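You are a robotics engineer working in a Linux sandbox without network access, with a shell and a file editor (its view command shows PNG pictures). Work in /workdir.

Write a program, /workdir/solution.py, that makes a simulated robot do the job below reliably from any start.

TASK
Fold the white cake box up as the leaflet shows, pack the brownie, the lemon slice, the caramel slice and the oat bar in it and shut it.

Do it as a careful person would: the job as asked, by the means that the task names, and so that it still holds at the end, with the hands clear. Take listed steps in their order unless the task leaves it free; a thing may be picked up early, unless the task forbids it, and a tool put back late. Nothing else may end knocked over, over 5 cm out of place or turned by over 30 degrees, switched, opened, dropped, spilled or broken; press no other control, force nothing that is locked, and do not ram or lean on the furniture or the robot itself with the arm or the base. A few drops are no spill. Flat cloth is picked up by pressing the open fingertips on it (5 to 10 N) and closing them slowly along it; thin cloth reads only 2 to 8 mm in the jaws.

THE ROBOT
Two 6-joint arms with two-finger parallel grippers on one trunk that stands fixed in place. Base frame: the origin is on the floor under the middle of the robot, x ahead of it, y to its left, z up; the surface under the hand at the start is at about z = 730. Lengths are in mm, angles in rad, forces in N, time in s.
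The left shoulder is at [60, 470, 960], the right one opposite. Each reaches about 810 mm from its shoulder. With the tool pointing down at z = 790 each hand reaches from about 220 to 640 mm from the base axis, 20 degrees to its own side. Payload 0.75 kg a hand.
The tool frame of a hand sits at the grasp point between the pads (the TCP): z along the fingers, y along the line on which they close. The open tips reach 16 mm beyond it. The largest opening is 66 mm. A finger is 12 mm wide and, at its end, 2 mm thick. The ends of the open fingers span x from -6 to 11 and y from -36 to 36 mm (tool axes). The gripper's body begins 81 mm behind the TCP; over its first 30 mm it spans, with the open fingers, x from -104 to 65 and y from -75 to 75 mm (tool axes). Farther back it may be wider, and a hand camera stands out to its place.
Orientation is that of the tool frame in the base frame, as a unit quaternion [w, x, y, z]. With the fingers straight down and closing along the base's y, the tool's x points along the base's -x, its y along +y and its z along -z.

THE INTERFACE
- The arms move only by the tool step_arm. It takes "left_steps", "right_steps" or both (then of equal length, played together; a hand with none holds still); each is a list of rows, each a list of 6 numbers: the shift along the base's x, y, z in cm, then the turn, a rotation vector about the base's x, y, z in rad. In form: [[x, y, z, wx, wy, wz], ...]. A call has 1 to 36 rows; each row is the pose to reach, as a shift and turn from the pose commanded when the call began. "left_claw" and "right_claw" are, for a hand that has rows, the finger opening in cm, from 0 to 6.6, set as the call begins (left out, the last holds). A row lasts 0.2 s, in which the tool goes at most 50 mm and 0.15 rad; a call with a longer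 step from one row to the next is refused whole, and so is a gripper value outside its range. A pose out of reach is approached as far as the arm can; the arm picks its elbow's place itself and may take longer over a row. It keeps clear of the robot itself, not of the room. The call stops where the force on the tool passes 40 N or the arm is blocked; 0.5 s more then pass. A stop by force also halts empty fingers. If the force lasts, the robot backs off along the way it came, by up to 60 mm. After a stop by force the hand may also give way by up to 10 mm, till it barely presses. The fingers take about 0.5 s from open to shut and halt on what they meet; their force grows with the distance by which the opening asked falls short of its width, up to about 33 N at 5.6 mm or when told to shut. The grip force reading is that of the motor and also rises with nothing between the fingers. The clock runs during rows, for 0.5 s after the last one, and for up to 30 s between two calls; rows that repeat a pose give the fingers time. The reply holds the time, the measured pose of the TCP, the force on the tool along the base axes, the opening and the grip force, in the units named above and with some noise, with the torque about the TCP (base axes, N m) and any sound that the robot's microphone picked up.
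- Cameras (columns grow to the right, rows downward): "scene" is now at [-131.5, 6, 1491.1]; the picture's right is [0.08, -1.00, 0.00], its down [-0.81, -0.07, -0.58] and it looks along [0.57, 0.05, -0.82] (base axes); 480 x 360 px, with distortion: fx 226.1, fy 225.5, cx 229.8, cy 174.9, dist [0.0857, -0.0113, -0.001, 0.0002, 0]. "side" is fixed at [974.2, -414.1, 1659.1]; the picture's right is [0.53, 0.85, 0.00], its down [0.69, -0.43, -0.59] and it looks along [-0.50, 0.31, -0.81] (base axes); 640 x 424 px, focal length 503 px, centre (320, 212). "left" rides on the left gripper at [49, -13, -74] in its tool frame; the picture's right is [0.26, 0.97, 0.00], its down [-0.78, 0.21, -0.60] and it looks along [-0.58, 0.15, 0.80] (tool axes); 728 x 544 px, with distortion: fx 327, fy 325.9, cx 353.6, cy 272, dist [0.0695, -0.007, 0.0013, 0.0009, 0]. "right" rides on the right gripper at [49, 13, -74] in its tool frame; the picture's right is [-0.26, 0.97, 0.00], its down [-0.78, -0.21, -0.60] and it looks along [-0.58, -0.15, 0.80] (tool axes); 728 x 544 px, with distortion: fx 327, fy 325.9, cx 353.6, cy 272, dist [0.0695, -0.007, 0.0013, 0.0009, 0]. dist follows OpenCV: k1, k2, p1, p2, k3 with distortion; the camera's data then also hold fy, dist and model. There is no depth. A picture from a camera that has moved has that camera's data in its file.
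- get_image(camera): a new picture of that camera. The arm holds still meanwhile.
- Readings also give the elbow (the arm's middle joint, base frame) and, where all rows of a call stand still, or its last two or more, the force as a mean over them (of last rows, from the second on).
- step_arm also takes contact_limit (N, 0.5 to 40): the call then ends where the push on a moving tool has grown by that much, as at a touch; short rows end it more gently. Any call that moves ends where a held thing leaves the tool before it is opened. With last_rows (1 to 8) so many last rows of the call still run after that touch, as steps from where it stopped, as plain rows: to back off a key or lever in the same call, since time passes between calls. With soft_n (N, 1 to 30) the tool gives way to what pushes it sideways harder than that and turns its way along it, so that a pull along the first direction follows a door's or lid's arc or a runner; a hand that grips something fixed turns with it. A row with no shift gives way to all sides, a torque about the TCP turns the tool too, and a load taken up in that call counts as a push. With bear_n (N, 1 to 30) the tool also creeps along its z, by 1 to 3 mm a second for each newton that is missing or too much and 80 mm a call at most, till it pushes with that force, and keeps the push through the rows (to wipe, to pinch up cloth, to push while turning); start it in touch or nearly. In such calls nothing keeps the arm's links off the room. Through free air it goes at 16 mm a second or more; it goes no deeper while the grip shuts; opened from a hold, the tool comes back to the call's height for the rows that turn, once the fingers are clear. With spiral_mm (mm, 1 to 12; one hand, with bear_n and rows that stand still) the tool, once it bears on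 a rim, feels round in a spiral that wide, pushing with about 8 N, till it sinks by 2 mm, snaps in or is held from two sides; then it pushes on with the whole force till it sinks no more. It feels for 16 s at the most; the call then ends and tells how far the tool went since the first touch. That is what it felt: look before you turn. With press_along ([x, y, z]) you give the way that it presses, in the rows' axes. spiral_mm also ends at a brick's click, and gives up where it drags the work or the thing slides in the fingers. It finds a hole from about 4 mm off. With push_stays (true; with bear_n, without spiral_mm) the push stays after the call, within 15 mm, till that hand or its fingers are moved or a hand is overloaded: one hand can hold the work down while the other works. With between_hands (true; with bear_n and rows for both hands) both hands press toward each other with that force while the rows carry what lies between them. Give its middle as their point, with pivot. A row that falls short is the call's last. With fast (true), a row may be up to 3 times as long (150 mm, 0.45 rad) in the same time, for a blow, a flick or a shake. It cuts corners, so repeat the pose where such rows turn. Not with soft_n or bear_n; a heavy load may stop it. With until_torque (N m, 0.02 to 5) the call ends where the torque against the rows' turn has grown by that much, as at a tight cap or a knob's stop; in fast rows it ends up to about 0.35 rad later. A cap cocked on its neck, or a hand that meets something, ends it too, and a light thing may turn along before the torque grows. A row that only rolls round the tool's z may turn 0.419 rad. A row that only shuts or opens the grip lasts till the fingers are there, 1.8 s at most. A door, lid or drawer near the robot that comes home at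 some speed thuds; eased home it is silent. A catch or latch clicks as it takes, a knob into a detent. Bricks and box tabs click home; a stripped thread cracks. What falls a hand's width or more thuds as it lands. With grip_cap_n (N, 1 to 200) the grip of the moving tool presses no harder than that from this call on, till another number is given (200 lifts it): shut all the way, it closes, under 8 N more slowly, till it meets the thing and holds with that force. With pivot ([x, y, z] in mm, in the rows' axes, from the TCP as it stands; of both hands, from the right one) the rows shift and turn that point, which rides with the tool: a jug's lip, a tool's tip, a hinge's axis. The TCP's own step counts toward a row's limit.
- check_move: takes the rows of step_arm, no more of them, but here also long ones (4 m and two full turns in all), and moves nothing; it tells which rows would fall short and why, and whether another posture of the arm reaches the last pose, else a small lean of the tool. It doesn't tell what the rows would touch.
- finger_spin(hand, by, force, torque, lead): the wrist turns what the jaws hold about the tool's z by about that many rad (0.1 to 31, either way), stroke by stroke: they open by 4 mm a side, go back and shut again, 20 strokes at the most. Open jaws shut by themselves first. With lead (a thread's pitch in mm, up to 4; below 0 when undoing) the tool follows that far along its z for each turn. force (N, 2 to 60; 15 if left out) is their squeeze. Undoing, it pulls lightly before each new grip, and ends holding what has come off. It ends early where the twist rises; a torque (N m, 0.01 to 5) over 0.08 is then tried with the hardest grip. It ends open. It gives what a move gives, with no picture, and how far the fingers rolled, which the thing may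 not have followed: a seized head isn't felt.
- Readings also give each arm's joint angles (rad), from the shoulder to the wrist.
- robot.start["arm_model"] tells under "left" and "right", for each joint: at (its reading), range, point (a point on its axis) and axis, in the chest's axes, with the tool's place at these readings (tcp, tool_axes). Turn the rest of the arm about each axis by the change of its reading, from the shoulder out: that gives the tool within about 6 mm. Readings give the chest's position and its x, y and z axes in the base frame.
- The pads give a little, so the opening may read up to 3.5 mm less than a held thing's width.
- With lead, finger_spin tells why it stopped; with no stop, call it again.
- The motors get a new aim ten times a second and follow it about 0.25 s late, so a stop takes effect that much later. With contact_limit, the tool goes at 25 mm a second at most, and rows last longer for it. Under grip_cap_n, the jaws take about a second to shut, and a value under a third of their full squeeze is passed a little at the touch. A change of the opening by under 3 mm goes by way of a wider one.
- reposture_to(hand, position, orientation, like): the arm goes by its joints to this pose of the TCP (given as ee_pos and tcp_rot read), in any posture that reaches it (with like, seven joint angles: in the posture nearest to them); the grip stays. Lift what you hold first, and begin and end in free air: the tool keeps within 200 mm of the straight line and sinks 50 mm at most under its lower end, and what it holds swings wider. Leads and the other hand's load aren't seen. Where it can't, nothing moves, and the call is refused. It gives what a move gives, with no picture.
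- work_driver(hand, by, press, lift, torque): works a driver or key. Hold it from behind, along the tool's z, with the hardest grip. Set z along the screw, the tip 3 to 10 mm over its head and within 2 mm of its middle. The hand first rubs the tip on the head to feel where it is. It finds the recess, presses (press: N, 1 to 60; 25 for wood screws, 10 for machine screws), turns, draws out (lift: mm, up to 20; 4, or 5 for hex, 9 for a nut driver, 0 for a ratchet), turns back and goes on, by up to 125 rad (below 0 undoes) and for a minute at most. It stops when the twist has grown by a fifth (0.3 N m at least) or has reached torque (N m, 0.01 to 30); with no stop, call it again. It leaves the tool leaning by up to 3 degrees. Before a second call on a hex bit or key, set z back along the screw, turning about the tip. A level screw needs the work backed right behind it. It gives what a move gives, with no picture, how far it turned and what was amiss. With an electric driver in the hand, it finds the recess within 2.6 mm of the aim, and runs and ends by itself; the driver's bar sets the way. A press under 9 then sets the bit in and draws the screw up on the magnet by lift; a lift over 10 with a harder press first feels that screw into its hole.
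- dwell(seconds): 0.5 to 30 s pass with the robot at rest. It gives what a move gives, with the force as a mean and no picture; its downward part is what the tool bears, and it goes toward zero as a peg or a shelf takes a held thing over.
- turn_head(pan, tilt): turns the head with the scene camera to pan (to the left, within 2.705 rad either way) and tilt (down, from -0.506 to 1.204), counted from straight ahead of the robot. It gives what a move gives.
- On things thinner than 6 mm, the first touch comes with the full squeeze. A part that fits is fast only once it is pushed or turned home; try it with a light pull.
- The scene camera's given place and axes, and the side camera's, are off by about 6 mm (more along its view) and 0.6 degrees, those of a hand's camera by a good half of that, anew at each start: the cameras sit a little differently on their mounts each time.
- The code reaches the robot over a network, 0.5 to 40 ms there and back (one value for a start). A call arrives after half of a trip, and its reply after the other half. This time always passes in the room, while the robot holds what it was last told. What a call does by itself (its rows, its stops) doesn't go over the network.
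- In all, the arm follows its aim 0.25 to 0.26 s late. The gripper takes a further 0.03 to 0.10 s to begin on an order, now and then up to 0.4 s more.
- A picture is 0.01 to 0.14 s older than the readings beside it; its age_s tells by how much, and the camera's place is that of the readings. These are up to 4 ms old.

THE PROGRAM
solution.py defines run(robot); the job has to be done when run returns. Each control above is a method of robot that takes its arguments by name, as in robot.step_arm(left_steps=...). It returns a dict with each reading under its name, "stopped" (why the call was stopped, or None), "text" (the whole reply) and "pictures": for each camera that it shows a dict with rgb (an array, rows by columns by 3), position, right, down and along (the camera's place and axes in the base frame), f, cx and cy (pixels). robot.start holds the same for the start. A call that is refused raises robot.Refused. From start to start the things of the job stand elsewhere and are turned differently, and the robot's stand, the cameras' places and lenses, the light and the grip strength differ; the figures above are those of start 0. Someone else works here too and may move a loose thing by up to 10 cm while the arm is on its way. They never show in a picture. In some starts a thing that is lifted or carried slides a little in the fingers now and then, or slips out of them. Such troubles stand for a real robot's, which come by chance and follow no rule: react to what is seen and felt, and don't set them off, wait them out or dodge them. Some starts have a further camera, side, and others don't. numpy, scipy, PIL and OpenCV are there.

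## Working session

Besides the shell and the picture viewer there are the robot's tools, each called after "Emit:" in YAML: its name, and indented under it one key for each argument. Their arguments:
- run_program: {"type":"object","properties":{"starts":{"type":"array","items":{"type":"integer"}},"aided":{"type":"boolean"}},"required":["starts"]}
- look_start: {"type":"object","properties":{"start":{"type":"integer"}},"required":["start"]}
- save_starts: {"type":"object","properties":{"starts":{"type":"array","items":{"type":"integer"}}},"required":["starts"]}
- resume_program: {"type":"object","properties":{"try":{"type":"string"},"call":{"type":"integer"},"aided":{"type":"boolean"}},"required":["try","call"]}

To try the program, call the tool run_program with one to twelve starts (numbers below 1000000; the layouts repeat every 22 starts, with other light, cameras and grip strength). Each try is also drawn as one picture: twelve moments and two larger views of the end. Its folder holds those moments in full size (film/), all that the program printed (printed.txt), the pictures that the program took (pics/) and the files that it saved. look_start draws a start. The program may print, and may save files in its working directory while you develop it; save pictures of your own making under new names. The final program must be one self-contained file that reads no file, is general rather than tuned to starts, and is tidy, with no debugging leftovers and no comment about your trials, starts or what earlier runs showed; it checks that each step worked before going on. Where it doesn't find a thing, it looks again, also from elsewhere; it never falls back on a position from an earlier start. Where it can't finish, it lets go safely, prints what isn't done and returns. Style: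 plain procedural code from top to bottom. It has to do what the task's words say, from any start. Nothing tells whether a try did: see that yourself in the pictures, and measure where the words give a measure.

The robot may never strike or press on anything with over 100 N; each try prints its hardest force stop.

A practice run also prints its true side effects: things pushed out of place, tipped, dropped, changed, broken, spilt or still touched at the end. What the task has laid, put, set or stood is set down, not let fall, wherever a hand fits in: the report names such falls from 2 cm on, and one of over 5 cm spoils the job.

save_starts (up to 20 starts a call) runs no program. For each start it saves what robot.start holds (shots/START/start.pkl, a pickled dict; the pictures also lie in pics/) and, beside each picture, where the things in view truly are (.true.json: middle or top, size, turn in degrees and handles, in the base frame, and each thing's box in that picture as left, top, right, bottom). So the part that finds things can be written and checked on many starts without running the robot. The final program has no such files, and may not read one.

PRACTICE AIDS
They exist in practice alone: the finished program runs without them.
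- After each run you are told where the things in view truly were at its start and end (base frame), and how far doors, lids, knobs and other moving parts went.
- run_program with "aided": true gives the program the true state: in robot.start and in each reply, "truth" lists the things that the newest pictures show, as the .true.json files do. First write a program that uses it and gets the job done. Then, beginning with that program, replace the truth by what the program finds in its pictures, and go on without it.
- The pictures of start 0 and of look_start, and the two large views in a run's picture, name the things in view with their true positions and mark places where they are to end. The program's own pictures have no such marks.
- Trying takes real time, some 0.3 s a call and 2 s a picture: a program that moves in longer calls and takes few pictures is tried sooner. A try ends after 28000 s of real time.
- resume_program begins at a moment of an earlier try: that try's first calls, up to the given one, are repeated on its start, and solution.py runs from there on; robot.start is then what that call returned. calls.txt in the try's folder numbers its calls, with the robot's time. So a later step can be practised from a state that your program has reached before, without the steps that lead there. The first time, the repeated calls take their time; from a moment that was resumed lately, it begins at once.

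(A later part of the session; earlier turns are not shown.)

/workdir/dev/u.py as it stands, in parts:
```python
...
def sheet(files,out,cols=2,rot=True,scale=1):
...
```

```bash
cd /workdir && cat dev/x.py && cat dev/m.py
```

```text
import pickle
np.set_printoptions(precision=1,suppress=True,linewidth=200)
LOG=[];SHOW=list(HANDS)
def log(*a):
    LOG.append(' '.join(str(x) for x in a)); open('log.txt','w').write('\n'.join(LOG)+'\n')
ARM['left']['offset']=vec(0.05,0,0.05,-0.42,-0.03,1.75)*DEG
ARM['right']['offset']=vec(-0.52,-0.08,0.05,0.83,0.76,-3.03)*DEG
B={'o':vec(426,-54,730),'a':9.5*DEG}
def P(x,y,z,hd,lean,roll,f=(0,0,0)): return B['o']+rot_z(B['a'])@vec(x,y,z), rot_z(B['a'])@tool_frame(hd,lean,roll),np.r_[rot_z(B['a'])@vec(*f),0,0,0]
def loc(p): return rot_z(-B['a'])@(p-B['o'])
SH={'right side':'Sn','left side':'Sf','right front ear':'Efn','left front ear':'Eff','right back ear':'Ebn','left back ear':'Ebf','front wall':'F','wall top':'T','inner wall':'I','back wall':'B','lid':'L','lid flap':'Fl','right lid wing':'Wn','left lid wing':'Wf'}
def snap(robot,label,*cams):
    T={}
    for c in cams or ('side',):
        r=robot.get_image(camera=c)
        for t in r.get('truth',[]): T[t['name']]=t
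    b=T.get('white cake box')
    log(label,*[f"{h[0]}{loc(pose_of(h)[0])} F{rot_z(-B['a'])@ARM[h]['force']} T{rot_z(-B['a'])@ARM[h]['torque']*10} w{ARM[h]['width']} g{ARM[h]['grip']}" for h in SHOW],'box',b and (b['centre'],b['yaw'],b['tilt']),' '.join(f"{v}={T['white cake box '+k]['now']:.0f}" for k,v in SH.items() if 'white cake box '+k in T and abs(T['white cake box '+k]['now'])>.5),*SOUNDS);SOUNDS.clear()
def begin(robot):
    read(robot.start)
    for h in HANDS: reposture(robot,h,vec(400,280*SIGN[h],930),DOWN)
def run(robot):
    try: exp(robot)
    except (GiveUp,robot.Refused) as e: log('FAIL',e); snap(robot,'end')
VERB=[0]
_play=play
def play(robot,paths,*a,**k):
    r=_play(robot,paths,*a,**k)
    if VERB[0]:
      for h in HANDS:
        A=ARM[h];qc=inverse(h,*A['command']);s,b=slack(h,A['q'])
        log('  ',h[0],h in paths,'err',pose_of(h)[0]-A['aim'][0],'dq',wrap(A['q']+A['offset']-inverse(h,*A['aim']))/DEG,'lead',wrap(qc+s-A['q'])/b,'q',A['q'],A['force'])
    return r
def sync(robot,cam='side'):
    T=robot.get_image(camera=cam)['truth'];b=[t for t in T if t['name']=='white cake box']
    for t in T:
        if t['name'][15:] in SH: A[SH[t['name'][15:]]]=t['now']*DEG
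    if b: B['o']=vec(*b[0]['centre'][:2],730);B['a']=wrap((b[0]['yaw']+180)*DEG)
def drag(robot,d):
    W=lambda z,f=0:{'left':[P(0,70,z,-70,30,0,(0,0,-f))],'right':[P(0,-170,z,60,10,0,(0,0,-f))]}
    move(robot,W(100),claws={'left':0,'right':0});move(robot,W(12));move(robot,W(2),5);move(robot,W(2,5))
    B['o']=B['o']+d
    move(robot,W(2,5),8);move(robot,W(40),8);sync(robot)
_move=move
def move(*a,**k):
    if not _move(*a,**k): raise GiveUp('stop')
def fr(along,across):
    z=unit(vec(*along));y=vec(*across);y=unit(y-z*(y@z));return np.column_stack([np.cross(y,z),y,z])
def W(p,R,f=(0,0,0),at=(0,0,0)):
    Z=rot_z(B['a']);r=Z@R@vec(*at);f=Z@vec(*f);return B['o']+Z@vec(*p)-r,Z@R,np.r_[f,np.cross(r,f)/1000]
def dragto(robot,x,y,a):
    Wy=lambda z,f=0:{'left':[P(0,110,z,-70,25,0,(0,0,-f))],'right':[P(0,-170,z,60,10,0,(0,0,-f))]}
    for i in range(2):
        move(robot,Wy(40),claws={'left':0,'right':0});move(robot,Wy(12));move(robot,Wy(2),5);move(robot,Wy(2,5))
        B['o']=vec(x,y,730);B['a']=a*DEG
        move(robot,Wy(2,5),8);move(robot,Wy(40),8);sync(robot)
A={v:0 for v in SH.values()}
def fix(robot):
    for h in HANDS:
        if ARM[h]['unsure']:
            aim=ARM[h]['aim'];reposture(robot,h,*ARM[h]['command']);move(robot,{h:[aim]})
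def F2(tx,ty,across): return fr((np.tan(tx*DEG),np.tan(ty*DEG),-1),across)
def tips(h):
    p,R=pose_of(h);w=ARM[h]['width']/2
    log('   tips',loc(p+R[:,1]*w),loc(p-R[:,1]*w),'F',ARM[h]['force'],'T',ARM[h]['torque']*10,'w',2*w,ARM[h]['grip'])
def stroke(robot,h,keys,hinge,out,L,across,tmax=40,cap=15,press=20,enough=14,inward=2):
    out=vec(*out,0);s=np.sign(out@vec(*across))
    R=lambda t:fr(out*np.sin(t*DEG)-EZ*np.cos(t*DEG),across)
    def Q(t,d,w,F=0,z=0,share=1,i=0):
        p=W(vec(*hinge,2.8+z)-out*d,R(t),-F*EZ-i*out,(0,-s*w/2,0));p[2][3:]*=share;return p
    move(robot,{h:[Q(-2.5,10,66,0,70)]},claws={h:66})
    for cyc in range(4):
        fix(robot);sync(robot,h);a0=max(0,sum(A[k] for k in keys));log(keys,round(a0/DEG))
        if a0>enough*DEG or cyc>2: return a0
        d=62-L*np.cos(a0)
        move(robot,{h:[Q(-2.5,d,66,0,8)]})
        move(robot,{h:[Q(-2.5,d,66),Q(-2.5,d,66,press/2,share=0),Q(-2.5,d,66,press,share=.3)]},3);tips(h)
        rel=lambda t:np.arcsin(min(.8,(L*np.sin(a0)+d*np.sin(t*DEG))/L))
        w=lambda t:d*np.cos(t*DEG)+L*np.cos(rel(t))-1
        _move(robot,{h:[Q(-2.7,d,61,press,share=.3,i=inward)]*3},4,claws={h:w(tmax)-12},grip_cap_n=cap);tips(h)
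        _move(robot,{h:[Q(t,d,w(t),np.interp(t,(12,40),(press+2,9)),i=inward) for t in np.arange(0,tmax+1,4)]},8);tips(h)
        snap(robot,'top',h)
        move(robot,{h:[Q(tmax,d,w(tmax),0,2)]},claws={h:w(tmax)+2})
        move(robot,{h:[Q(tmax,d,66,0,5),Q(-2.5,d,66,0,30)]},30,claws={h:66})
def sweep(robot,h,a0,hinge,out,L,across,end=172,t0=-5,ty=0,hold=0,fend=5):
    out=vec(*out,0);s=np.sign(out@vec(*across))
    def S(a,gap=0,load=1):
        t=np.interp(a,(40,90),(t0,0));R=fr(out*np.tan(t*DEG)+EY*np.tan(ty*DEG)-EZ,across)
        u=out*np.cos(a*DEG)+EZ*np.sin(a*DEG);n=EZ*np.cos(a*DEG)-out*np.sin(a*DEG)
        p=vec(*hinge,1.4)+(L*u-11*EZ if a<90 else (L-11)*u)-1.4*n+gap*out
        p[2]=max(p[2],3)
        return W(p,R,load*(n*np.interp(a,(a0,a0+20,end-12,end),(0,5,5,fend))-u*np.interp(a,(35,60),(5,0))),(0,s*33,0))
    p=S(a0,6,0);move(robot,{h:[(p[0]+EZ*30,p[1]),p]},15)
    move(robot,{h:[S(a0)]+[S(a) for a in np.linspace(a0,end,30)]},8)
    if hold: robot.dwell(seconds=hold)
    snap(robot,'swept',h)
    p=S(end,0,0)
    move(robot,{h:[S(a,0,0) for a in (150,130,110,90) if a<end]+[(S(90,10,0)[0]+EZ*z,p[1]) for z in (0,40)]},15)
def hold(robot,x,y,hd,lean,roll,f=18,h='left'):
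    move(robot,{h:[P(x,y,80,hd,lean,roll),P(x,y,12,hd,lean,roll)]},claws={h:0})
    move(robot,{h:[P(x,y,2.8,hd,lean,roll),P(x,y,2.8,hd,lean,roll,(0,0,-f))]},4)
def up(robot,h,z=80):
    p,R=ARM[h]['aim'][:2];move(robot,{h:[(p,R),(p+EZ*z,R)]})
def sides(robot):
    h='right';SHOW[:]=[h]
    hold(robot,0,100,-70,40,0)
    for s,k in ((-1,'Sn'),(1,'Sf')):
        a0=stroke(robot,h,[k],(s*101.6,-70),(s,0),51.2,(-1,0,0))
        for f in (7,11,15):
            sweep(robot,h,min(80,a0/DEG),(s*101.6,-55),(s,0),51.2,(-1,0,0),t0=-10,ty=20*(s>0),hold=10,end=148,fend=f)
            sync(robot,h);a0=A[k];log(k,a0/DEG)
            if a0>88*DEG: break
    up(robot,'left')
def ears(robot):
    SHOW[:]=HANDS
    for s in (1,-1):
        sync(robot)
        def E(h,x,y,z=30):
            e=SIGN[h];lean={'left':45 if s>0 else 35,'right':45}[h]
            return W((s*(101.6+x),e*(83+y),z),F2(0,-e*lean,(e,0,0)))
        l,r=HANDS
        move(robot,{l:[E(l,0,-20,80)],r:[E(r,26,28,80)]},claws={l:50,r:0})
        move(robot,{l:[E(l,0,-20,25)],r:[E(r,26,28)]},12)
        move(robot,{l:[E(l,0,-20,25)]*3},claws={l:0},grip_cap_n=200)
        snap(robot,'hold')
        for h in (r,l):
            if h==l:
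                move(robot,{l:[E(l,0,-20,25),E(l,0,-10,70),E(l,24,28,70)]},15,claws={l:20})
                move(robot,{l:[E(l,24,28,70),E(l,24,28)]},15,claws={l:0})
            _move(robot,{h:[E(h,-20,28),E(h,-32,15)]},8)
            _move(robot,{h:[E(h,-20,15),E(h,-7,15),E(h,-7,0),E(h,-7,-10),E(h,-7,-20),E(h,-7,-33)]},15,claws={h:52})
            if h==r:
                _move(robot,{h:[E(h,-3,-35)]*3},15,claws={h:0})
                B['o']=vec(402,-70,730);B['a']=0
                _move(robot,{r:[E(r,-3,-35)],l:[E(l,0,-20,25)]},10)
            else: _move(robot,{h:[E(h,-4,-33)]*3},15,claws={h:9})
            snap(robot,'pinch')
        move(robot,{h:[E(h,-15,-35),E(h,-15,-10,70),E(h,-15,-10,90)] for h in HANDS},15,claws={l:52,r:52})
        snap(robot,'rel');fix(robot);sync(robot)
        move(robot,{l:[E(l,0,40,100)],r:[E(r,0,-80,80),E(r,0,-80,22)]},claws={r:40})
        _move(robot,{r:[E(r,0,-80,22)]*3},claws={r:0})
        move(robot,{r:[E(r,0,-80,22)]*2+[E(r,0,-80,90)]},claws={r:40})
        snap(robot,'square')
H=lambda z,f=0:P(20,-40,z,70,35,-90,(0,0,-f))
def G(y,z,t,f=(0,0,0),side=1,w=66,tx=0,x=0): return W((x,y,z),F2(tx,t,(0,1,0)),f,(0,side*w/2,0))
def front(robot):
    l,r=HANDS;SHOW[:]=[l];sync(robot)
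    move(robot,{r:[P(20,-100,120,70,35,-90)]},claws={r:0})
    stroke(robot,l,'TI',(-45,142),(0,1),54,(0,1,0),tmax=30,enough=7)
    move(robot,{r:[H(100),H(12)],l:[G(205,30,-20),G(205,10,-45)]})
    move(robot,{r:[H(2.8),H(2.8,18)],l:[G(202,2,-45),G(184,2,-45)]},4)
    snap(robot,'edge',l)
    def arc(a):
        u=vec(0,np.cos(a*DEG),np.sin(a*DEG))
        p=vec(0,86.6,0)+u*np.interp(a,(0,30,70),(98,90,85))
        return G(p[1],p[2],np.interp(a,(30,70),(-45,-35)))
    _move(robot,{l:[arc(a) for a in range(5,91,5)]},10)
    snap(robot,'a90')
    move(robot,{l:[G(110,100,-35),G(140,125,-35),G(220,110,-35)]},15)
    snap(robot,'rel')
def rollover(robot,X=-50,TX=20):
    l,r=HANDS;SHOW[:]=[l]
    def roll(F,T,I,t,tx,c=3):
        d=lambda a:vec(np.cos(a*DEG),np.sin(a*DEG))
        p=vec(86.6,1.4)+51.2*d(F)+6.7*d(F+T)+32*d(F+T+I)+c*d(F+T+I-90)
        return G(*p,t,side=-1,w=50,tx=tx*TX/30,x=X)
    move(robot,{l:[G(195,120,-35,side=-1,w=50),G(195,55,-35,side=-1,w=50,x=X)]},claws={l:50})
    _move(robot,{l:[roll(*a) for a in ((40,0,0,-35,0),(55,3,3,-35,0),(70,8,8,-35,0),(76,15,10,-35,5),(78,30,10,-32,10),(78,45,10,-29,15),(78,60,10,-26,20),(78,75,10,-23,25),(80,88,10,-20,28))]},8)
    snap(robot,'level')
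    _move(robot,{l:[roll(*a) for a in ((90,82,10,-18,30),(91,89,15,-15,30))]},4)
    snap(robot,'in')
    _move(robot,{l:[roll(*a) for a in ((91,89,30,-10,30),(91,89,45,-6,30),(91,89,55,-3,30))]},4)
    snap(robot,'down')
    K=lambda z,f=0:G(83.2,z,0,(0,0,-f),w=0,tx=TX,x=X)
    _move(robot,{l:[K(z) for z in (28,28,28,28)]},claws={l:0},grip_cap_n=200)
    snap(robot,'shut')
    SHOW[:]=HANDS
    Q=lambda z,f=0:P(70,81,z,60,30,-90,(0,0,-f))
    _move(robot,{r:[H(2.8),H(5),H(80),Q(80),Q(62)]})
    snap(robot,'over','side',r)
    for f in (10,20,30):
        _move(robot,{r:[Q(56,f)]*2},3)
        snap(robot,'press')
    _move(robot,{l:[K(28)]*3},claws={l:0},grip_cap_n=8)
    snap(robot,'cap')
    _move(robot,{l:[K(28)]*3},claws={l:66},grip_cap_n=200)
    snap(robot,'open')
    _move(robot,{l:[K(28),K(100)],r:[Q(56),Q(100)]})
    snap(robot,'rel','side',l,r)
def wings(robot):
    h='right';SHOW[:]=[h];sync(robot)
    move(robot,{h:[W((0,-220,120),F2(0,0,(-1,0,0)))],'left':[P(0,30,120,-70,38,90)]})
    hold(robot,-20,-55,-70,38,90,20)
    for s,k in ((-1,'Wn'),(1,'Wf')):
        a0=stroke(robot,h,[k],(s*97.1,-235),(s,0),43.2,(-1,0,0))
        sweep(robot,h,min(80,a0/DEG),(s*97.1,-205),(s,0),43.2,(-1,0,0),t0=-10,hold=10,end=157,fend=7)
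        snap(robot,'rel',h)
    a0=stroke(robot,h,['Fl'],(0,-301.3),(0,-1),43.2,(0,1,0))
    sweep(robot,h,min(80,a0/DEG),(0,-301.3),(0,-1),43.2,(0,1,0),t0=-10,hold=10,end=100,fend=5)
    snap(robot,'rel',h)
    up(robot,'left',100);move(robot,{'left':[Hh(120),Hh(62)]});move(robot,{'left':[Hh(54),Hh(54,16)]},6)
Hh=lambda z,f=0,y=84:P(0,y,z,-90,50,90,(0,0,-f))
def raiselid(robot):
    h='right';SHOW[:]=[h];sync(robot)
    def Q(a,t,dz=0,x=-97.1):
        u=vec(0,-np.cos(a*DEG),np.sin(a*DEG));n=vec(0,np.sin(a*DEG),np.cos(a*DEG))
        return W(vec(x,-86.5,1.4)+150*u+(22+dz)*n,F2(0,t,(-1,0,0)))
    for x in (97.1,-97.1):
        move(robot,{h:[Q(0,25,50,x),Q(0,25,0,x)]},claws={h:40})
        _move(robot,{h:[Q(0,25,0,x)]*6},claws={h:0},grip_cap_n=14);snap(robot,'pinch')
        if x>0: move(robot,{h:[Q(0,25,0,x)]*2+[Q(0,25,50,x)]},claws={h:40})
    _move(robot,{h:[Q(a,25-a*.65) for a in range(0,86,5)]});snap(robot,'85','side',h)
    robot.dwell(seconds=10)
    _move(robot,{h:[Q(85,-30)]*3},claws={h:30});snap(robot,'rel','side',h)
    up(robot,h,100)
def shut(robot):
    l,r=HANDS;SHOW[:]=HANDS;sync(robot);sync(robot,'scene');sync(robot,l)
    u=lambda a:vec(0,-np.cos(a*DEG),np.sin(a*DEG))
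    def Q(b,a,gap=0,rr=110,f=(0,0,0)):
        p=vec(0,-86.5,1.4)+51.1*u(b)+rr*u(b+a)+(1.4+gap)*u(b+a-90)
        lean=np.interp(b+a,(20,50,120,160),(65,70,60,35))
        return W(p,F2(0,lean,(-1,0,0)),f)
    b0=A['B']/DEG
    move(robot,{l:[Hh(120),Hh(62)],r:[Q(b0,0,-70,250),Q(b0,0,30,215)]},claws={l:0,r:66},grip_cap_n=200)
    move(robot,{l:[Hh(54),Hh(54,16)],r:[Q(b0,0,30,145)]},6)
    _move(robot,{r:[Q(b,0,np.interp(b,(20,50),(12,4)),145) for b in np.linspace(b0,90,12)]},15)
    _move(robot,{r:[Q(90,a,1,np.interp(a,(0,35),(145,110))) for a in np.linspace(0,50,10)]},8)
    snap(robot,'50','side')
    move(robot,{l:[Hh(54),Hh(58),Hh(70,0,135)]},15)
    _move(robot,{r:[Q(90,a,1,f=(0,0,-1)) for a in np.linspace(50,70,6)]},8)
    snap(robot,'70','side',l);sync(robot)
    def T(a,fl,rr,f=0):
        p=vec(0,-86.5,52.5)+163.7*u(90+a)+rr*u(90+a+fl)+1.4*u(a+fl)
        return P(*p,-90,65,90,(0,-f,0))
    _move(robot,{l:[T(70,35,45),T(70,50,30),T(70,70,30,1),T(70,90,30,4),T(70,108,30,6)],r:[Q(90,70,1,f=(0,0,-1))]*3+[Q(90,70,1,f=(0,3,-3))]},4)
    snap(robot,'tuck','side',l)
    _move(robot,{r:[Q(90,82,2,f=(0,3,-6))],l:[T(82,103,17,7)]},4)
    snap(robot,'82','side',l)
    move(robot,{l:[P(0,90,62,-90,65,90),P(0,140,66,-90,65,90)]},8)
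    snap(robot,'out','side',l)
    _move(robot,{r:[Q(90,90,3,f=(0,0,-7))]*2},2)
    snap(robot,'press','side',l)
    robot.dwell(seconds=10)
    _move(robot,{r:[Q(90,90,3),Q(90,90,80,30)],l:[P(0,140,120,-90,65,90)]},8)
    snap(robot,'rel','side','scene')
    _move(robot,{r:[Q(90,90,150,-50)]})
    robot.dwell(seconds=20)
    snap(robot,'rel','side','scene',l,r)
```

```bash
cd /workdir && for f in dev/flat.py dev/em.py dev/u.py dev/v.py dev/e1.py dev/fake.py dev/lay.py; do echo "### $f"; cat $f; done; ls runs; ls shots/0 shots/0/pics
```

```text
### dev/flat.py
from u import *
from kin import *
from scipy.optimize import least_squares
from scipy.ndimage import map_coordinates, gaussian_filter
half=[(0,193.3),(38.3,193.3),(40,196),(72,196),(73.7,193.3),(96.3,193.3),(99.7,138.6),(103.5,138.6),None,(105.3,142.7),(141,142.7),(150.8,123),(150.8,83.5),(152.8,83.5),(152.8,-84),(150.8,-84),(150.8,-121.7),(141,-142),(105.3,-142),None,(98.3,-144.3),(107,-147),(115,-152),(123.5,-162),(132,-176),(140.3,-191.5),(140.3,-278.3),(98.3,-294),(98.3,-301.7),(92.3,-301.7),(81,-344.5),(0,-344.5),None,
 (38,81.7),(38,77),(74.5,77),(74.5,81.7),(38,81.7)]
def samples(half,step=5):
    P=[];N=[]
    for a,b in zip(half,half[1:]):
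        if a is None or b is None: continue
        a=np.array(a,float);b=np.array(b,float);L=np.linalg.norm(b-a)
        if L<4: continue
        n=max(1,int(L/step));t=(b-a)/L
        for i in range(n):
            for s in(1,-1):
                P.append((a+(b-a)*(i+.5)/n)*[s,1]);N.append(np.array([-t[1],t[0]])*[s,1])
    return np.c_[P,np.zeros(len(P))],np.c_[N,np.zeros(len(P))]
P0,N0=samples(half)
def moved(c,x):
    R=rv(x[3:]);d=dict(c);d['position']=c['position']+x[:3]
    for k in('right','down','along'): d[k]=R@c[k]
    return d
def fit(c,o,a,dbg=None):
    P=P0@rz(a).T+[o[0],o[1],732.8];N=N0@rz(a).T
    P[np.sum((c['position']-P)*N,1)>0,2]=730
    im=c['rgb'].astype(float);B=gaussian_filter(im[...,2],.7);w=np.percentile(B,85)
    dark=cv2.morphologyEx((im.max(2)<.45*w).astype(np.uint8),cv2.MORPH_OPEN,np.ones((11,11)));dark=cv2.dilate(dark,np.ones((9,9)))
    x=np.zeros(6)
    for rng in(35,25,16,10,6,4,3):
        d=moved(c,x);uv=proj(d,P);T=np.cross(N,[0,0,1]);t=proj(d,P+T)-uv;n=np.c_[-t[:,1],t[:,0]];n/=np.linalg.norm(n,axis=1)[:,None];n*=np.sign(np.sum(n*(proj(d,P+N)-uv),1))[:,None]
        s=np.arange(-rng-1,rng+1.1,.5);q=uv[:,None]+n[:,None]*s[:,None]
        v=map_coordinates(B,[q[...,1],q[...,0]],order=1,mode='nearest');m=map_coordinates(dark,[q[...,1],q[...,0]],order=0,cval=1)
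        g=(v[:,:-4]-v[:,4:])*(m[:,2:-2]==0)/w;ss=s[2:-2]
        k=np.argmax(g*(1-.5*(ss/rng)**2),1);k=np.clip(k,1,len(ss)-2);i=np.arange(len(P))
        ok=(g[i,k]>.1)&(m[:,len(s)//2]==0)&((P-d['position'])@d['along']>30)
        den=g[i,k-1]-2*g[i,k]+g[i,k+1];off=ss[k]+.25*np.clip((g[i,k-1]-g[i,k+1])/np.minimum(den,-1e-6),-2,2)
        tg=uv+n*off[:,None]
        f=lambda x:np.r_[np.sum((proj(moved(c,x),P[ok])-tg[ok])*n[ok],1),x[:3]/60*rng,x[3:]/.5*rng]
        r=least_squares(f,x,loss='cauchy',f_scale=rng/5,x_scale=[1,1,1,.005,.005,.005]);x=r.x
    if dbg is not None:
        v=c['rgb'].copy()
        for p in proj(moved(c,x),P[ok]): cv2.circle(v,tuple(int(round(z)) for z in p),1,(255,0,0),-1)
        dbg.append(v)
    return x,ok.sum(),np.median(abs(r.fun)),dark
if __name__=='__main__':
    acc=[];out={}
    for run,o,a in(('005_start11',(416,4),-10.2),('005_start13',(426,-54),9.5)):
        L=pickle.load(open(f'runs/{run}/cal.pkl','rb'));dbg=[];out[run]=[]
        for h,p,R,r,c in L:
            x,n,e,dark=fit(c,o,a*D,dbg);pm=np.array(r[h+'_ee_pos']);dp=c['position']+x[:3]+rv(x[3:])@(pm-c['position'])-pm
            print(h,n,round(e,2),np.round(dp,1),np.round(x[3:]/D,1),np.round(quat(r[h+'_tcp_rot']).T@x[3:]/D,1),np.round(joints(h,r),2))
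            out[run].append((x,n,e))
            if e<.6:
                X,Y=np.meshgrid(np.arange(170,-170,-1/3),np.arange(220,-370,-1/3),indexing='ij');W=np.stack([X,Y,X*0],-1)@rz(a*D).T+[*o,732]
                d=moved(c,x);uv=proj(d,W).astype(np.float32);B=c['rgb'][...,2].astype(np.float32);B/=np.percentile(B,85)
                wt=(1-cv2.remap(dark,uv[...,0],uv[...,1],0,borderValue=1))*((d['position'][2]-732)/np.linalg.norm(W-d['position'],axis=2)**2)**4
                acc.append((cv2.remap(B,uv[...,0],uv[...,1],1)*wt,wt)); acc=[tuple(np.sum(acc,0))]
        sheet(dbg[::4][:9],'pics/a.png',3,scale=.7)
    s,w=acc[0];s=s[:510]+s[::-1][np.r_[0,0:509]];w=w[:510]+w[::-1][np.r_[0,0:509]]
    v=np.clip(s/(w+1e-30)*230,0,255).astype(np.uint8);v=np.dstack([v]*3);np.save('dev/mean.npy',s/(w+1e-30))
    for p in P0: 
        if p[0]>0: v[int(round((170-p[0])*3)),int(round((220-p[1])*3))]=(255,0,0)
    Image.fromarray(v).save('pics/r.png');pickle.dump(out,open('dev/fits.pkl','wb'))
### dev/em.py
from u import *
from kin import *
from scipy.optimize import least_squares
np.set_printoptions(precision=2,suppress=True,linewidth=200)
F=pickle.load(open('dev/fits.pkl','rb'))
def gn(f,n):
    z=np.zeros(n)
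    for i in range(2):
        r=f(z);J=np.array([(f(z+d)-r)/1e-3 for d in np.eye(n)*1e-3]).T;z=z-np.linalg.lstsq(J,r,rcond=None)[0]
    return z
def grav(h,q):
    def U(q):
        R=rz(q[0])@ry(q[1]);e=R@UP;R=R@ry(q[2]);w=e+R[:,2]*300;R=R@rz(q[3])@ry(q[4])@rz(q[5])
        return 9.81e-3*(.8*.7*e[2]+.75*(e[2]*.35+w[2]*.65)+.7*(w+R@[10,0,90])[2])
    return np.array([(U(q+d)-U(q-d))/2e-4 for d in np.eye(6)*1e-4])
for run,o in(('005_start11',(416,4,732)),('005_start13',(426,-54,732))):
  L=pickle.load(open(f'runs/{run}/cal.pkl','rb'))
  data=[]
  for (h,pc,Rc,r,c),(x,n,e) in zip(L,F[run]):
    pm=np.array(r[h+'_ee_pos']);Rm=quat(r[h+'_tcp_rot']);q=ik(h,pm,Rm)[0];qc=ik(h,pc,Rc)[0]
    C=np.array([c['right'],c['down'],c['along']]).T
    data.append((h,q,Rm.T@(c['position']-pm),Rm.T@C,c['position']+x[:3],rv(x[3:])@C,grav(h,q),qc))
  for h in HANDS: print(h,np.mean([d[2] for d in data if d[0]==h],0),np.std([d[2] for d in data if d[0]==h],0),np.mean([logr(d[3]) for d in data if d[0]==h],0)/D)
  dirs=[np.sign(d[1]-data[i-1][1]) for i,d in enumerate(data)]
  for name,use in(('off+cam',[1,1,0,0,0,0]),('+grav',[1,1,1,0,0,0]),('+base',[1,1,1,1,0,0]),('+back',[1,1,1,0,1,0]),('+sgn',[1,1,1,0,0,1])):
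    sig=np.r_[[.05]*6,[4,4,4,.007,.007,.007],np.full(6,.02)*use[2],np.array([5,5,5,.01,.01,.01])*use[3],np.full(6,.01)*use[4],np.full(6,.01)*use[5]]
    def f(z,raw=False):
      res=[]
      for (h,q,t,M,pt,Ct,g,qc),dr in zip(data,dirs):
        a=z[3:].reshape(2,-1)[HANDS.index(h)]*sig
        p,R=fk(h,q+a[:6]-a[12:18]*g-a[24:30]*dr-a[30:36]*np.tanh(g/.03));S=np.array([60,470*SIDE[h],900]);p=S+rv(a[21:24])@(p-S)+a[18:21];R=rv(a[21:24])@R
        B=rz(z[2]*.01);pt=o+B@(pt-o)+[z[0]*.4,z[1]*.4,0];Ct=B@Ct
        Rt=Ct@M.T@rv(a[9:12]).T;tt=pt-Rt@(t+a[6:9])
        res.append(np.r_[(p-tt),logr(R@Rt.T)/D])
      res=np.array(res)
      return res if raw else np.r_[(res/[.4,.4,.4,.1,.1,.1]).ravel(),z]
    z=gn(f,3+2*len(sig))
    print(run,name,'rms',f(z,True).std(0),z[:3])
    for a in z[3:].reshape(2,-1)*sig: print('    off',a[:6]/D,'cam',a[6:9],a[9:12]/D,'g',a[12:18]/D,*(['base',a[18:21],a[21:24]/D] if use[3] else []),*([a[24:30]/D] if use[4] else []),*([a[30:]/D] if use[5] else []))
### dev/u.py
import numpy as np, json, cv2, glob, pickle
from PIL import Image, ImageOps
def load(f):
    c=json.load(open(f[:-4]+'.json')); c={k:(np.array(v) if isinstance(v,list) else v) for k,v in c.items()}
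    c['rgb']=np.array(Image.open(f).convert('RGB')); return c
def proj(c,P):
    R=np.array([c['right'],c['down'],c['along']]); q=(np.asarray(P,float)-c['position'])@R.T
    x=q[...,0]/q[...,2]; y=q[...,1]/q[...,2]
    k1,k2,p1,p2,k3=c.get('dist',np.zeros(5)); r=x*x+y*y; g=1+k1*r+k2*r*r+k3*r**3
    return np.stack([c['f']*(x*g+2*p1*x*y+p2*(r+2*x*x))+c['cx'],c.get('fy',c['f'])*(y*g+p1*(r+2*y*y)+2*p2*x*y)+c['cy']],-1)
def sheet(files,out,cols=2,rot=True,scale=1):
    ims=[]
    for f in files:
        im=Image.open(f).convert('RGB') if isinstance(f,str) else Image.fromarray(f)
        a=np.array(im).astype(float); a=np.clip(a*235/np.percentile(a,99.5),0,255).astype(np.uint8)
        if rot and isinstance(f,str) and ('left' in f or 'right' in f): a=a[::-1,::-1]
        a=cv2.resize(a,(int(728*scale),int(544*scale)),interpolation=cv2.INTER_AREA if a.shape[1]>728*scale else cv2.INTER_CUBIC)
        if isinstance(f,str): cv2.putText(a,f.split('/')[-1][:-4],(4,16),0,.5,(255,255,0),1)
        ims.append(a)
    while len(ims)%cols: ims.append(ims[0]*0)
    Image.fromarray(np.vstack([np.hstack(ims[i:i+cols]) for i in range(0,len(ims),cols)])).save(out)
### dev/v.py
from u import *
import sys,os
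# usage: v.py cams [first last] [cols scale] [run]
run=os.environ.get('RUN') or sorted(glob.glob('runs/*'),key=os.path.getmtime)[-1]
cams=sys.argv[1].split(',')
f=[x for x in sorted(glob.glob(run+'/pics/*.png'),key=lambda x:int(x.split('/')[-1].split('_')[0])) if '/000_' not in x and any(c in x.split('/')[-1] for c in cams)]
n=len(f)
if len(sys.argv)>2: f=eval('f['+sys.argv[2]+']') if ':' in sys.argv[2] else [f[int(i)] for i in sys.argv[2].split(',')]
cols=int(sys.argv[3]) if len(sys.argv)>3 else 4
sheet(f,'pics/a.png',cols,scale=min(1,2.1/cols));print(run,n)
### dev/e1.py
def run(robot):
    s=robot.start
    cmd={h:[np.array(s[h+'_ee_pos'],float),quat(s[h+'_tcp_rot'])] for h in HANDS}
    log=[]
    box=[t for t in s['truth'] if t['name']=='white cake box'][0]; c=np.array(box['centre'])
    def go(h,p,R,hold=4,**k):
        p=np.array(p,float); d=p-cmd[h][0]; w=logr(R@cmd[h][1].T)
        n=int(max(np.linalg.norm(d)/30,np.linalg.norm(w)/0.12))+1
        rows=[list(d/10*(i+1)/n)+list(w*(i+1)/n) for i in range(n)]
        t=robot.check_move(**{h+'_steps':rows})['text']
        if 'every row' not in t: print(t); return None
        r=robot.step_arm(**{h+'_steps':rows+rows[-1:]*hold},**k)
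        cmd[h]=[p,R]
        print(h,'err',np.round(np.array(r[h+'_ee_pos'])-p,1),np.round(logr(quat(r[h+'_tcp_rot'])@R.T)/D,1),r[h+'_wrist_force'],r['stopped'])
        return r
    rng=np.random.default_rng(0)
    go('left',[300,400,1000],DOWN)
    for h in ('right','left'):
        n=0
        while n<20:
            tgt=c+[rng.uniform(-60,60),rng.uniform(-150,100) if h=='right' else rng.uniform(0,120),0]
            S=np.array([60,470*SIDE[h]]); az=np.arctan2(*(tgt[:2]-S)[::-1])+rng.uniform(-1,1)
            R=rz(az)@ry(-rng.uniform(0,55)*D)@rz(rng.uniform(-1.6,1.6))@DOWN
            a=R@[-.58,0,.8]
            if a[2]>-.5: continue
            p=tgt-a*rng.uniform(170,300)-R@[49,0,-74]
            if p[2]<790 or ik(h,p,R)[1]>595 or (p-R[:,2]*100)[0]<290: continue
            r=go(h,p,R)
            if r is None: continue
            im=robot.get_image(camera=h)['pictures'][h]; n+=1
            log.append((h,p,R,{k:v for k,v in r.items() if k!='pictures'},im))
        go(h,[350,400*SIDE[h],1000],DOWN)
    pickle.dump(log,open('cal.pkl','wb'))
### dev/fake.py
import pickle,os,sys,numpy as np
_G={};exec(compile(open('/workdir/solution.py').read(),'solution.py','exec'),_G);globals().update({k:v for k,v in _G.items() if k[0]!='_'})
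from scipy.spatial import cKDTree
def blk(*r): return np.stack(np.meshgrid(*[np.linspace(a,b,2+int((b-a)/22)) for a,b in r]),-1).reshape(-1,3)
BODY=np.vstack([blk((-20,20),(-75,75),(-111,-81)),blk((-104,0),(-25,25),(-135,-81)),blk((0,68),(-32,32),(-111,-66)),blk((-35,35),(-35,35),(-230,-111))])
WORST={'gap':(999,),'low':(999,)}
class Fake:
    class Refused(Exception): pass
    def __init__(s):
        s.start=pickle.load(open('/workdir/shots/13/start.pkl','rb'));s.c={h:(vec(400,280*SIGN[h],930),DOWN) for h in HANDS};s.w={h:66 for h in HANDS};s.n=0;s.seen=set()
    def rep(s):
        s.n+=1;r=dict(s.start,stopped=None,text='');B=_G['B']
        for h in HANDS:
            p,R=s.c[h];x,y,z,w=Rotation.from_matrix(R).as_quat();r[h+'_ee_pos']=p;r[h+'_tcp_rot']=[w,x,y,z];r[h+'_width']=s.w[h]
        r['truth']=[dict(name='white cake box',centre=list(B['o']),yaw=B['a']/DEG-180,tilt=0)];return r
    def chk(s,h):
        p,R=s.c[h];t=p+R@TIP;q=inverse(h,t,R);bad=[]
        if q[2]<.4 or q[1]>1.2: bad.append('reach')
        if q[4]<.2 or q[4]>2.2: bad.append('pitch')
        if abs(q[5])>2.9 or abs(q[3])>2.9: bad.append('roll')
        for b in bad:
            k=(h,b,len(_G['LOG']))
            if k not in s.seen: s.seen.add(k);print(h,b,'after',_G['LOG'][-1][:12] if _G['LOG'] else '',len(_G['LOG']),t.round(),q.round(2).tolist())
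    def reposture_to(s,hand,position,orientation):
        w,x,y,z=orientation;s.c[hand]=np.array(position),Rotation.from_quat([x,y,z,w]).as_matrix();s.chk(hand);return s.rep()
    def step_arm(s,**k):
        c0=dict(s.c)
        for h in HANDS:
            if h+'_claw' in k: s.w[h]=k[h+'_claw']*10
        for i in range(max(len(k.get(h+'_steps',[])) for h in HANDS)):
            for h in HANDS:
                if h+'_steps' in k: r=k[h+'_steps'][i];p,R=c0[h];s.c[h]=p+np.array(r[:3])*10,rot(r[3:])@R;s.chk(h)
            a,b=[BODY@s.c[h][1].T+s.c[h][0] for h in HANDS];d=cKDTree(a).query(b)[0].min();low=min(a[:,2].min(),b[:,2].min())-730
            WORST['gap']=min(WORST['gap'],(round(d),s.n,_G['LOG'][-1][:12] if _G['LOG'] else ''));WORST['low']=min(WORST['low'],(round(low),s.n))
        return s.rep()
    def get_image(s,**k): return s.rep()
    dwell=turn_head=get_image
os.makedirs('/tmp/fk',exist_ok=True);os.chdir('/tmp/fk');f=Fake();_G['run'](f);print('dry ok',f.n,WORST,[l for l in _G['LOG'] if 'FAIL' in l])
### dev/lay.py
import json,glob,pickle
def truth(i):
    T={}
    for f in glob.glob(f'/workdir/shots/{i}/pics/*.true.json'):
        t=json.load(open(f))
        for x in (t if isinstance(t,list) else t.get('things',t)): T[x['name']]=x
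    return T
if __name__=='__main__':
  for i in range(22):
    T=truth(i);s=pickle.load(open(f'shots/{i}/start.pkl','rb'))
    L=T.get('cake box leaflet');t=T['small steel tray']
    print(i,T['white cake box']['foot_top_z'][0],'leaf',L and (L['centre'][:2],L['yaw']),'tray',t['centre'][:2],t['yaw'],[round(v) for v in s['left_ee_pos']],[round(v) for v in s['right_ee_pos']])
    if L: LL=L
  print(LL)
003_start0
004_start2
005_start11
005_start13
006_start13
006_start17
007_start13
008_start13
009_start13
010_start13
011_start13
012_start13
013_start13
014_start13
015_start13
016_start13
017_start13
018_start13
019_start13
020_start13
021_start13
022_start13
023_start13
024_start13
025_start13
026_start13
027_start13
028_start13
029_start13
030_start13
031_start13
032_start13
033_start13
034_start13
035_start13
036_start13
037_start13
038_start13
039_start13
040_start13
041_start13
042_start13
043_start13
044_start13
045_start13
046_start13
047_start13
048_start13
049_start13
050_start13
051_start13
052_start13
053_start13
054_start13
055_start13
056_start13
057_start13
shots/0:
pics
start.pkl

shots/0/pics:
000_left.json
000_left.png
000_left.true.json
000_right.json
000_right.png
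000_right.true.json
000_scene.json
000_scene.png
000_scene.true.json
000_side.json
000_side.png
000_side.true.json
```

View /workdir/start0/pics/000_scene.png

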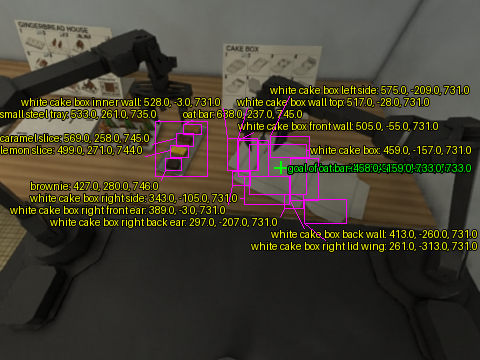

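View /workdir/start0/pics/000_side.png

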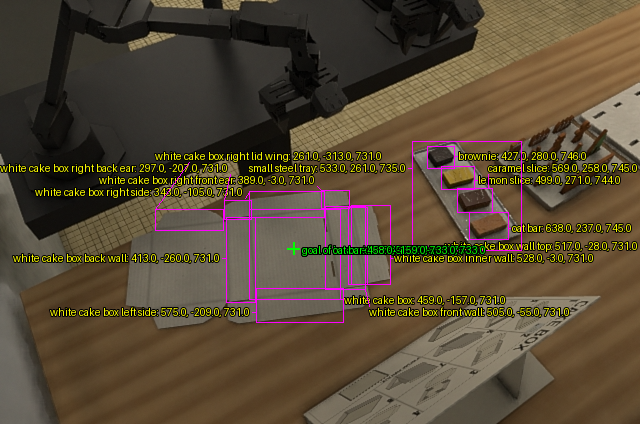

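```bash
cd /workdir && python3 dev/lay.py | cut -c1-400; ls runs/038_start13/pics runs/040_start13/pics runs/045_start13/pics runs/056_start13/pics runs/057_start13/pics | grep -v json | tr '\n' ' '; RUN=runs/038_start13 python3 dev/v.py right 0:6 3
```

```text
0 730.0 leaf None tray [533.0, 261.0] -102.0 [359, 215, 1051] [346, -63, 974]
runs/038_start13/pics: 000_left.png 000_right.png 000_scene.png 000_side.png 011_side.png 019_side.png 024_right.png 029_right.png 031_right.png 037_right.png 039_right.png 041_right.png 047_right.png 049_right.png 055_right.png 057_right.png 063_right.png 065_right.png 067_side.png 072_side.png 078_side.png 085_side.png 087_side.png 088_side.png 093_side.png 098_side.png 105_side.png 108_side.png 109_side.png 113_left.png 117_left.png 120_left.png 124_left.png 126_left.png 130_left.png 132_side.png 134_side.png 138_side.png 140_side.png 142_side.png 144_side.png 147_side.png 148_left.png 149_right.png  runs/040_start13/pics: 000_left.png 000_right.png 000_scene.png 000_side.png 011_side.png 019_side.png 024_right.png 029_right.png 031_right.png 037_right.png 039_right.png 045_right.png 047_right.png 049_right.png 055_right.png 057_right.png 062_right.png 065_right.png 071_right.png 073_right.png 079_right.png 081_right.png 083_side.png 088_side.png 093_side.png 100_side.png 103_side.png 104_side.png 108_side.png 109_side.png 114_side.png 119_side.png 126_side.png 128_side.png 129_side.png 134_side.png 135_side.png 139_left.png 143_left.png 145_left.png 150_left.png 152_left.png 155_left.png 158_side.png 160_side.png 163_side.png 165_side.png 168_side.png 170_side.png 172_side.png 173_left.png 174_right.png  runs/045_start13/pics: 136_side.png 139_side.png 142_left.png 147_left.png 149_left.png 154_left.png 156_left.png 159_left.png 161_side.png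 164_side.png 167_side.png 169_side.png 171_side.png 173_side.png 176_side.png 177_right.png 179_side.png 181_side.png 183_side.png 185_side.png 187_side.png 189_side.png 190_left.png 191_right.png  runs/056_start13/pics: 193_right.png 196_side.png 201_right.png 207_right.png 210_right.png 215_right.png 217_right.png 219_right.png 225_right.png 228_right.png 234_right.png 237_right.png 242_right.png 244_right.png 246_right.png 251_right.png 254_right.png 259_right.png 261_right.png 266_side.png 269_side.png 273_side.png 275_side.png 276_right.png 280_side.png 281_right.png 283_side.png 284_scene.png 285_left.png 287_side.png 288_right.png 290_side.png 292_side.png 295_side.png 296_left.png 299_side.png 300_left.png 302_side.png 303_left.png 305_side.png 306_left.png 308_side.png 309_left.png 312_side.png 313_scene.png 316_side.png 317_scene.png 318_left.png 319_right.png  runs/057_start13/pics: 286_side.png 287_scene.png 288_left.png 293_side.png 296_side.png 297_left.png 298_side.png 301_side.png 302_left.png 304_side.png 305_left.png 307_side.png 308_left.png 310_side.png 311_left.png 314_side.png 315_scene.png 318_side.png 319_scene.png 320_left.png 321_right.png runs/038_start13 13Traceback (most recent call last):
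  File "/workdir/dev/lay.py", line 11, in <module>
    L=T.get('cake box leaflet');t=T['small steel tray']
                                  ~^^^^^^^^^^^^^^^^^^^^
KeyError: 'small steel tray'
```

View /workdir/pics/a.png

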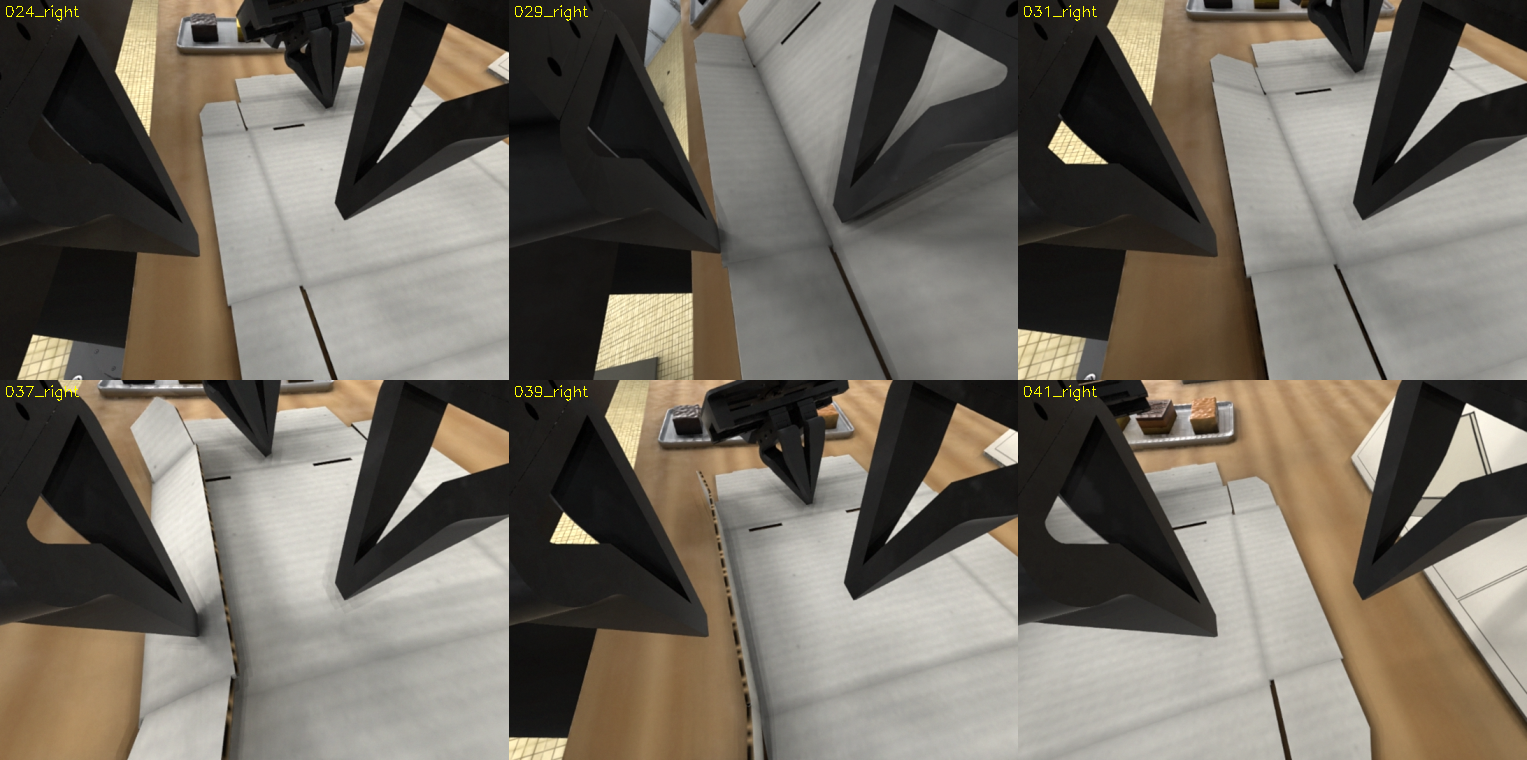

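```bash
cd /workdir && python3 -c "
import sys;sys.path.insert(0,'dev')
from u import *
sheet(['runs/045_start13/pics/142_left.png','runs/045_start13/pics/156_left.png','runs/045_start13/pics/190_left.png','runs/045_start13/pics/191_right.png','runs/056_start13/pics/246_right.png','runs/056_start13/pics/261_right.png','runs/057_start13/pics/297_left.png','runs/057_start13/pics/308_left.png','runs/057_start13/pics/320_left.png'],'pics/a.png',3,scale=.85)"
```

```text
(no output)
```

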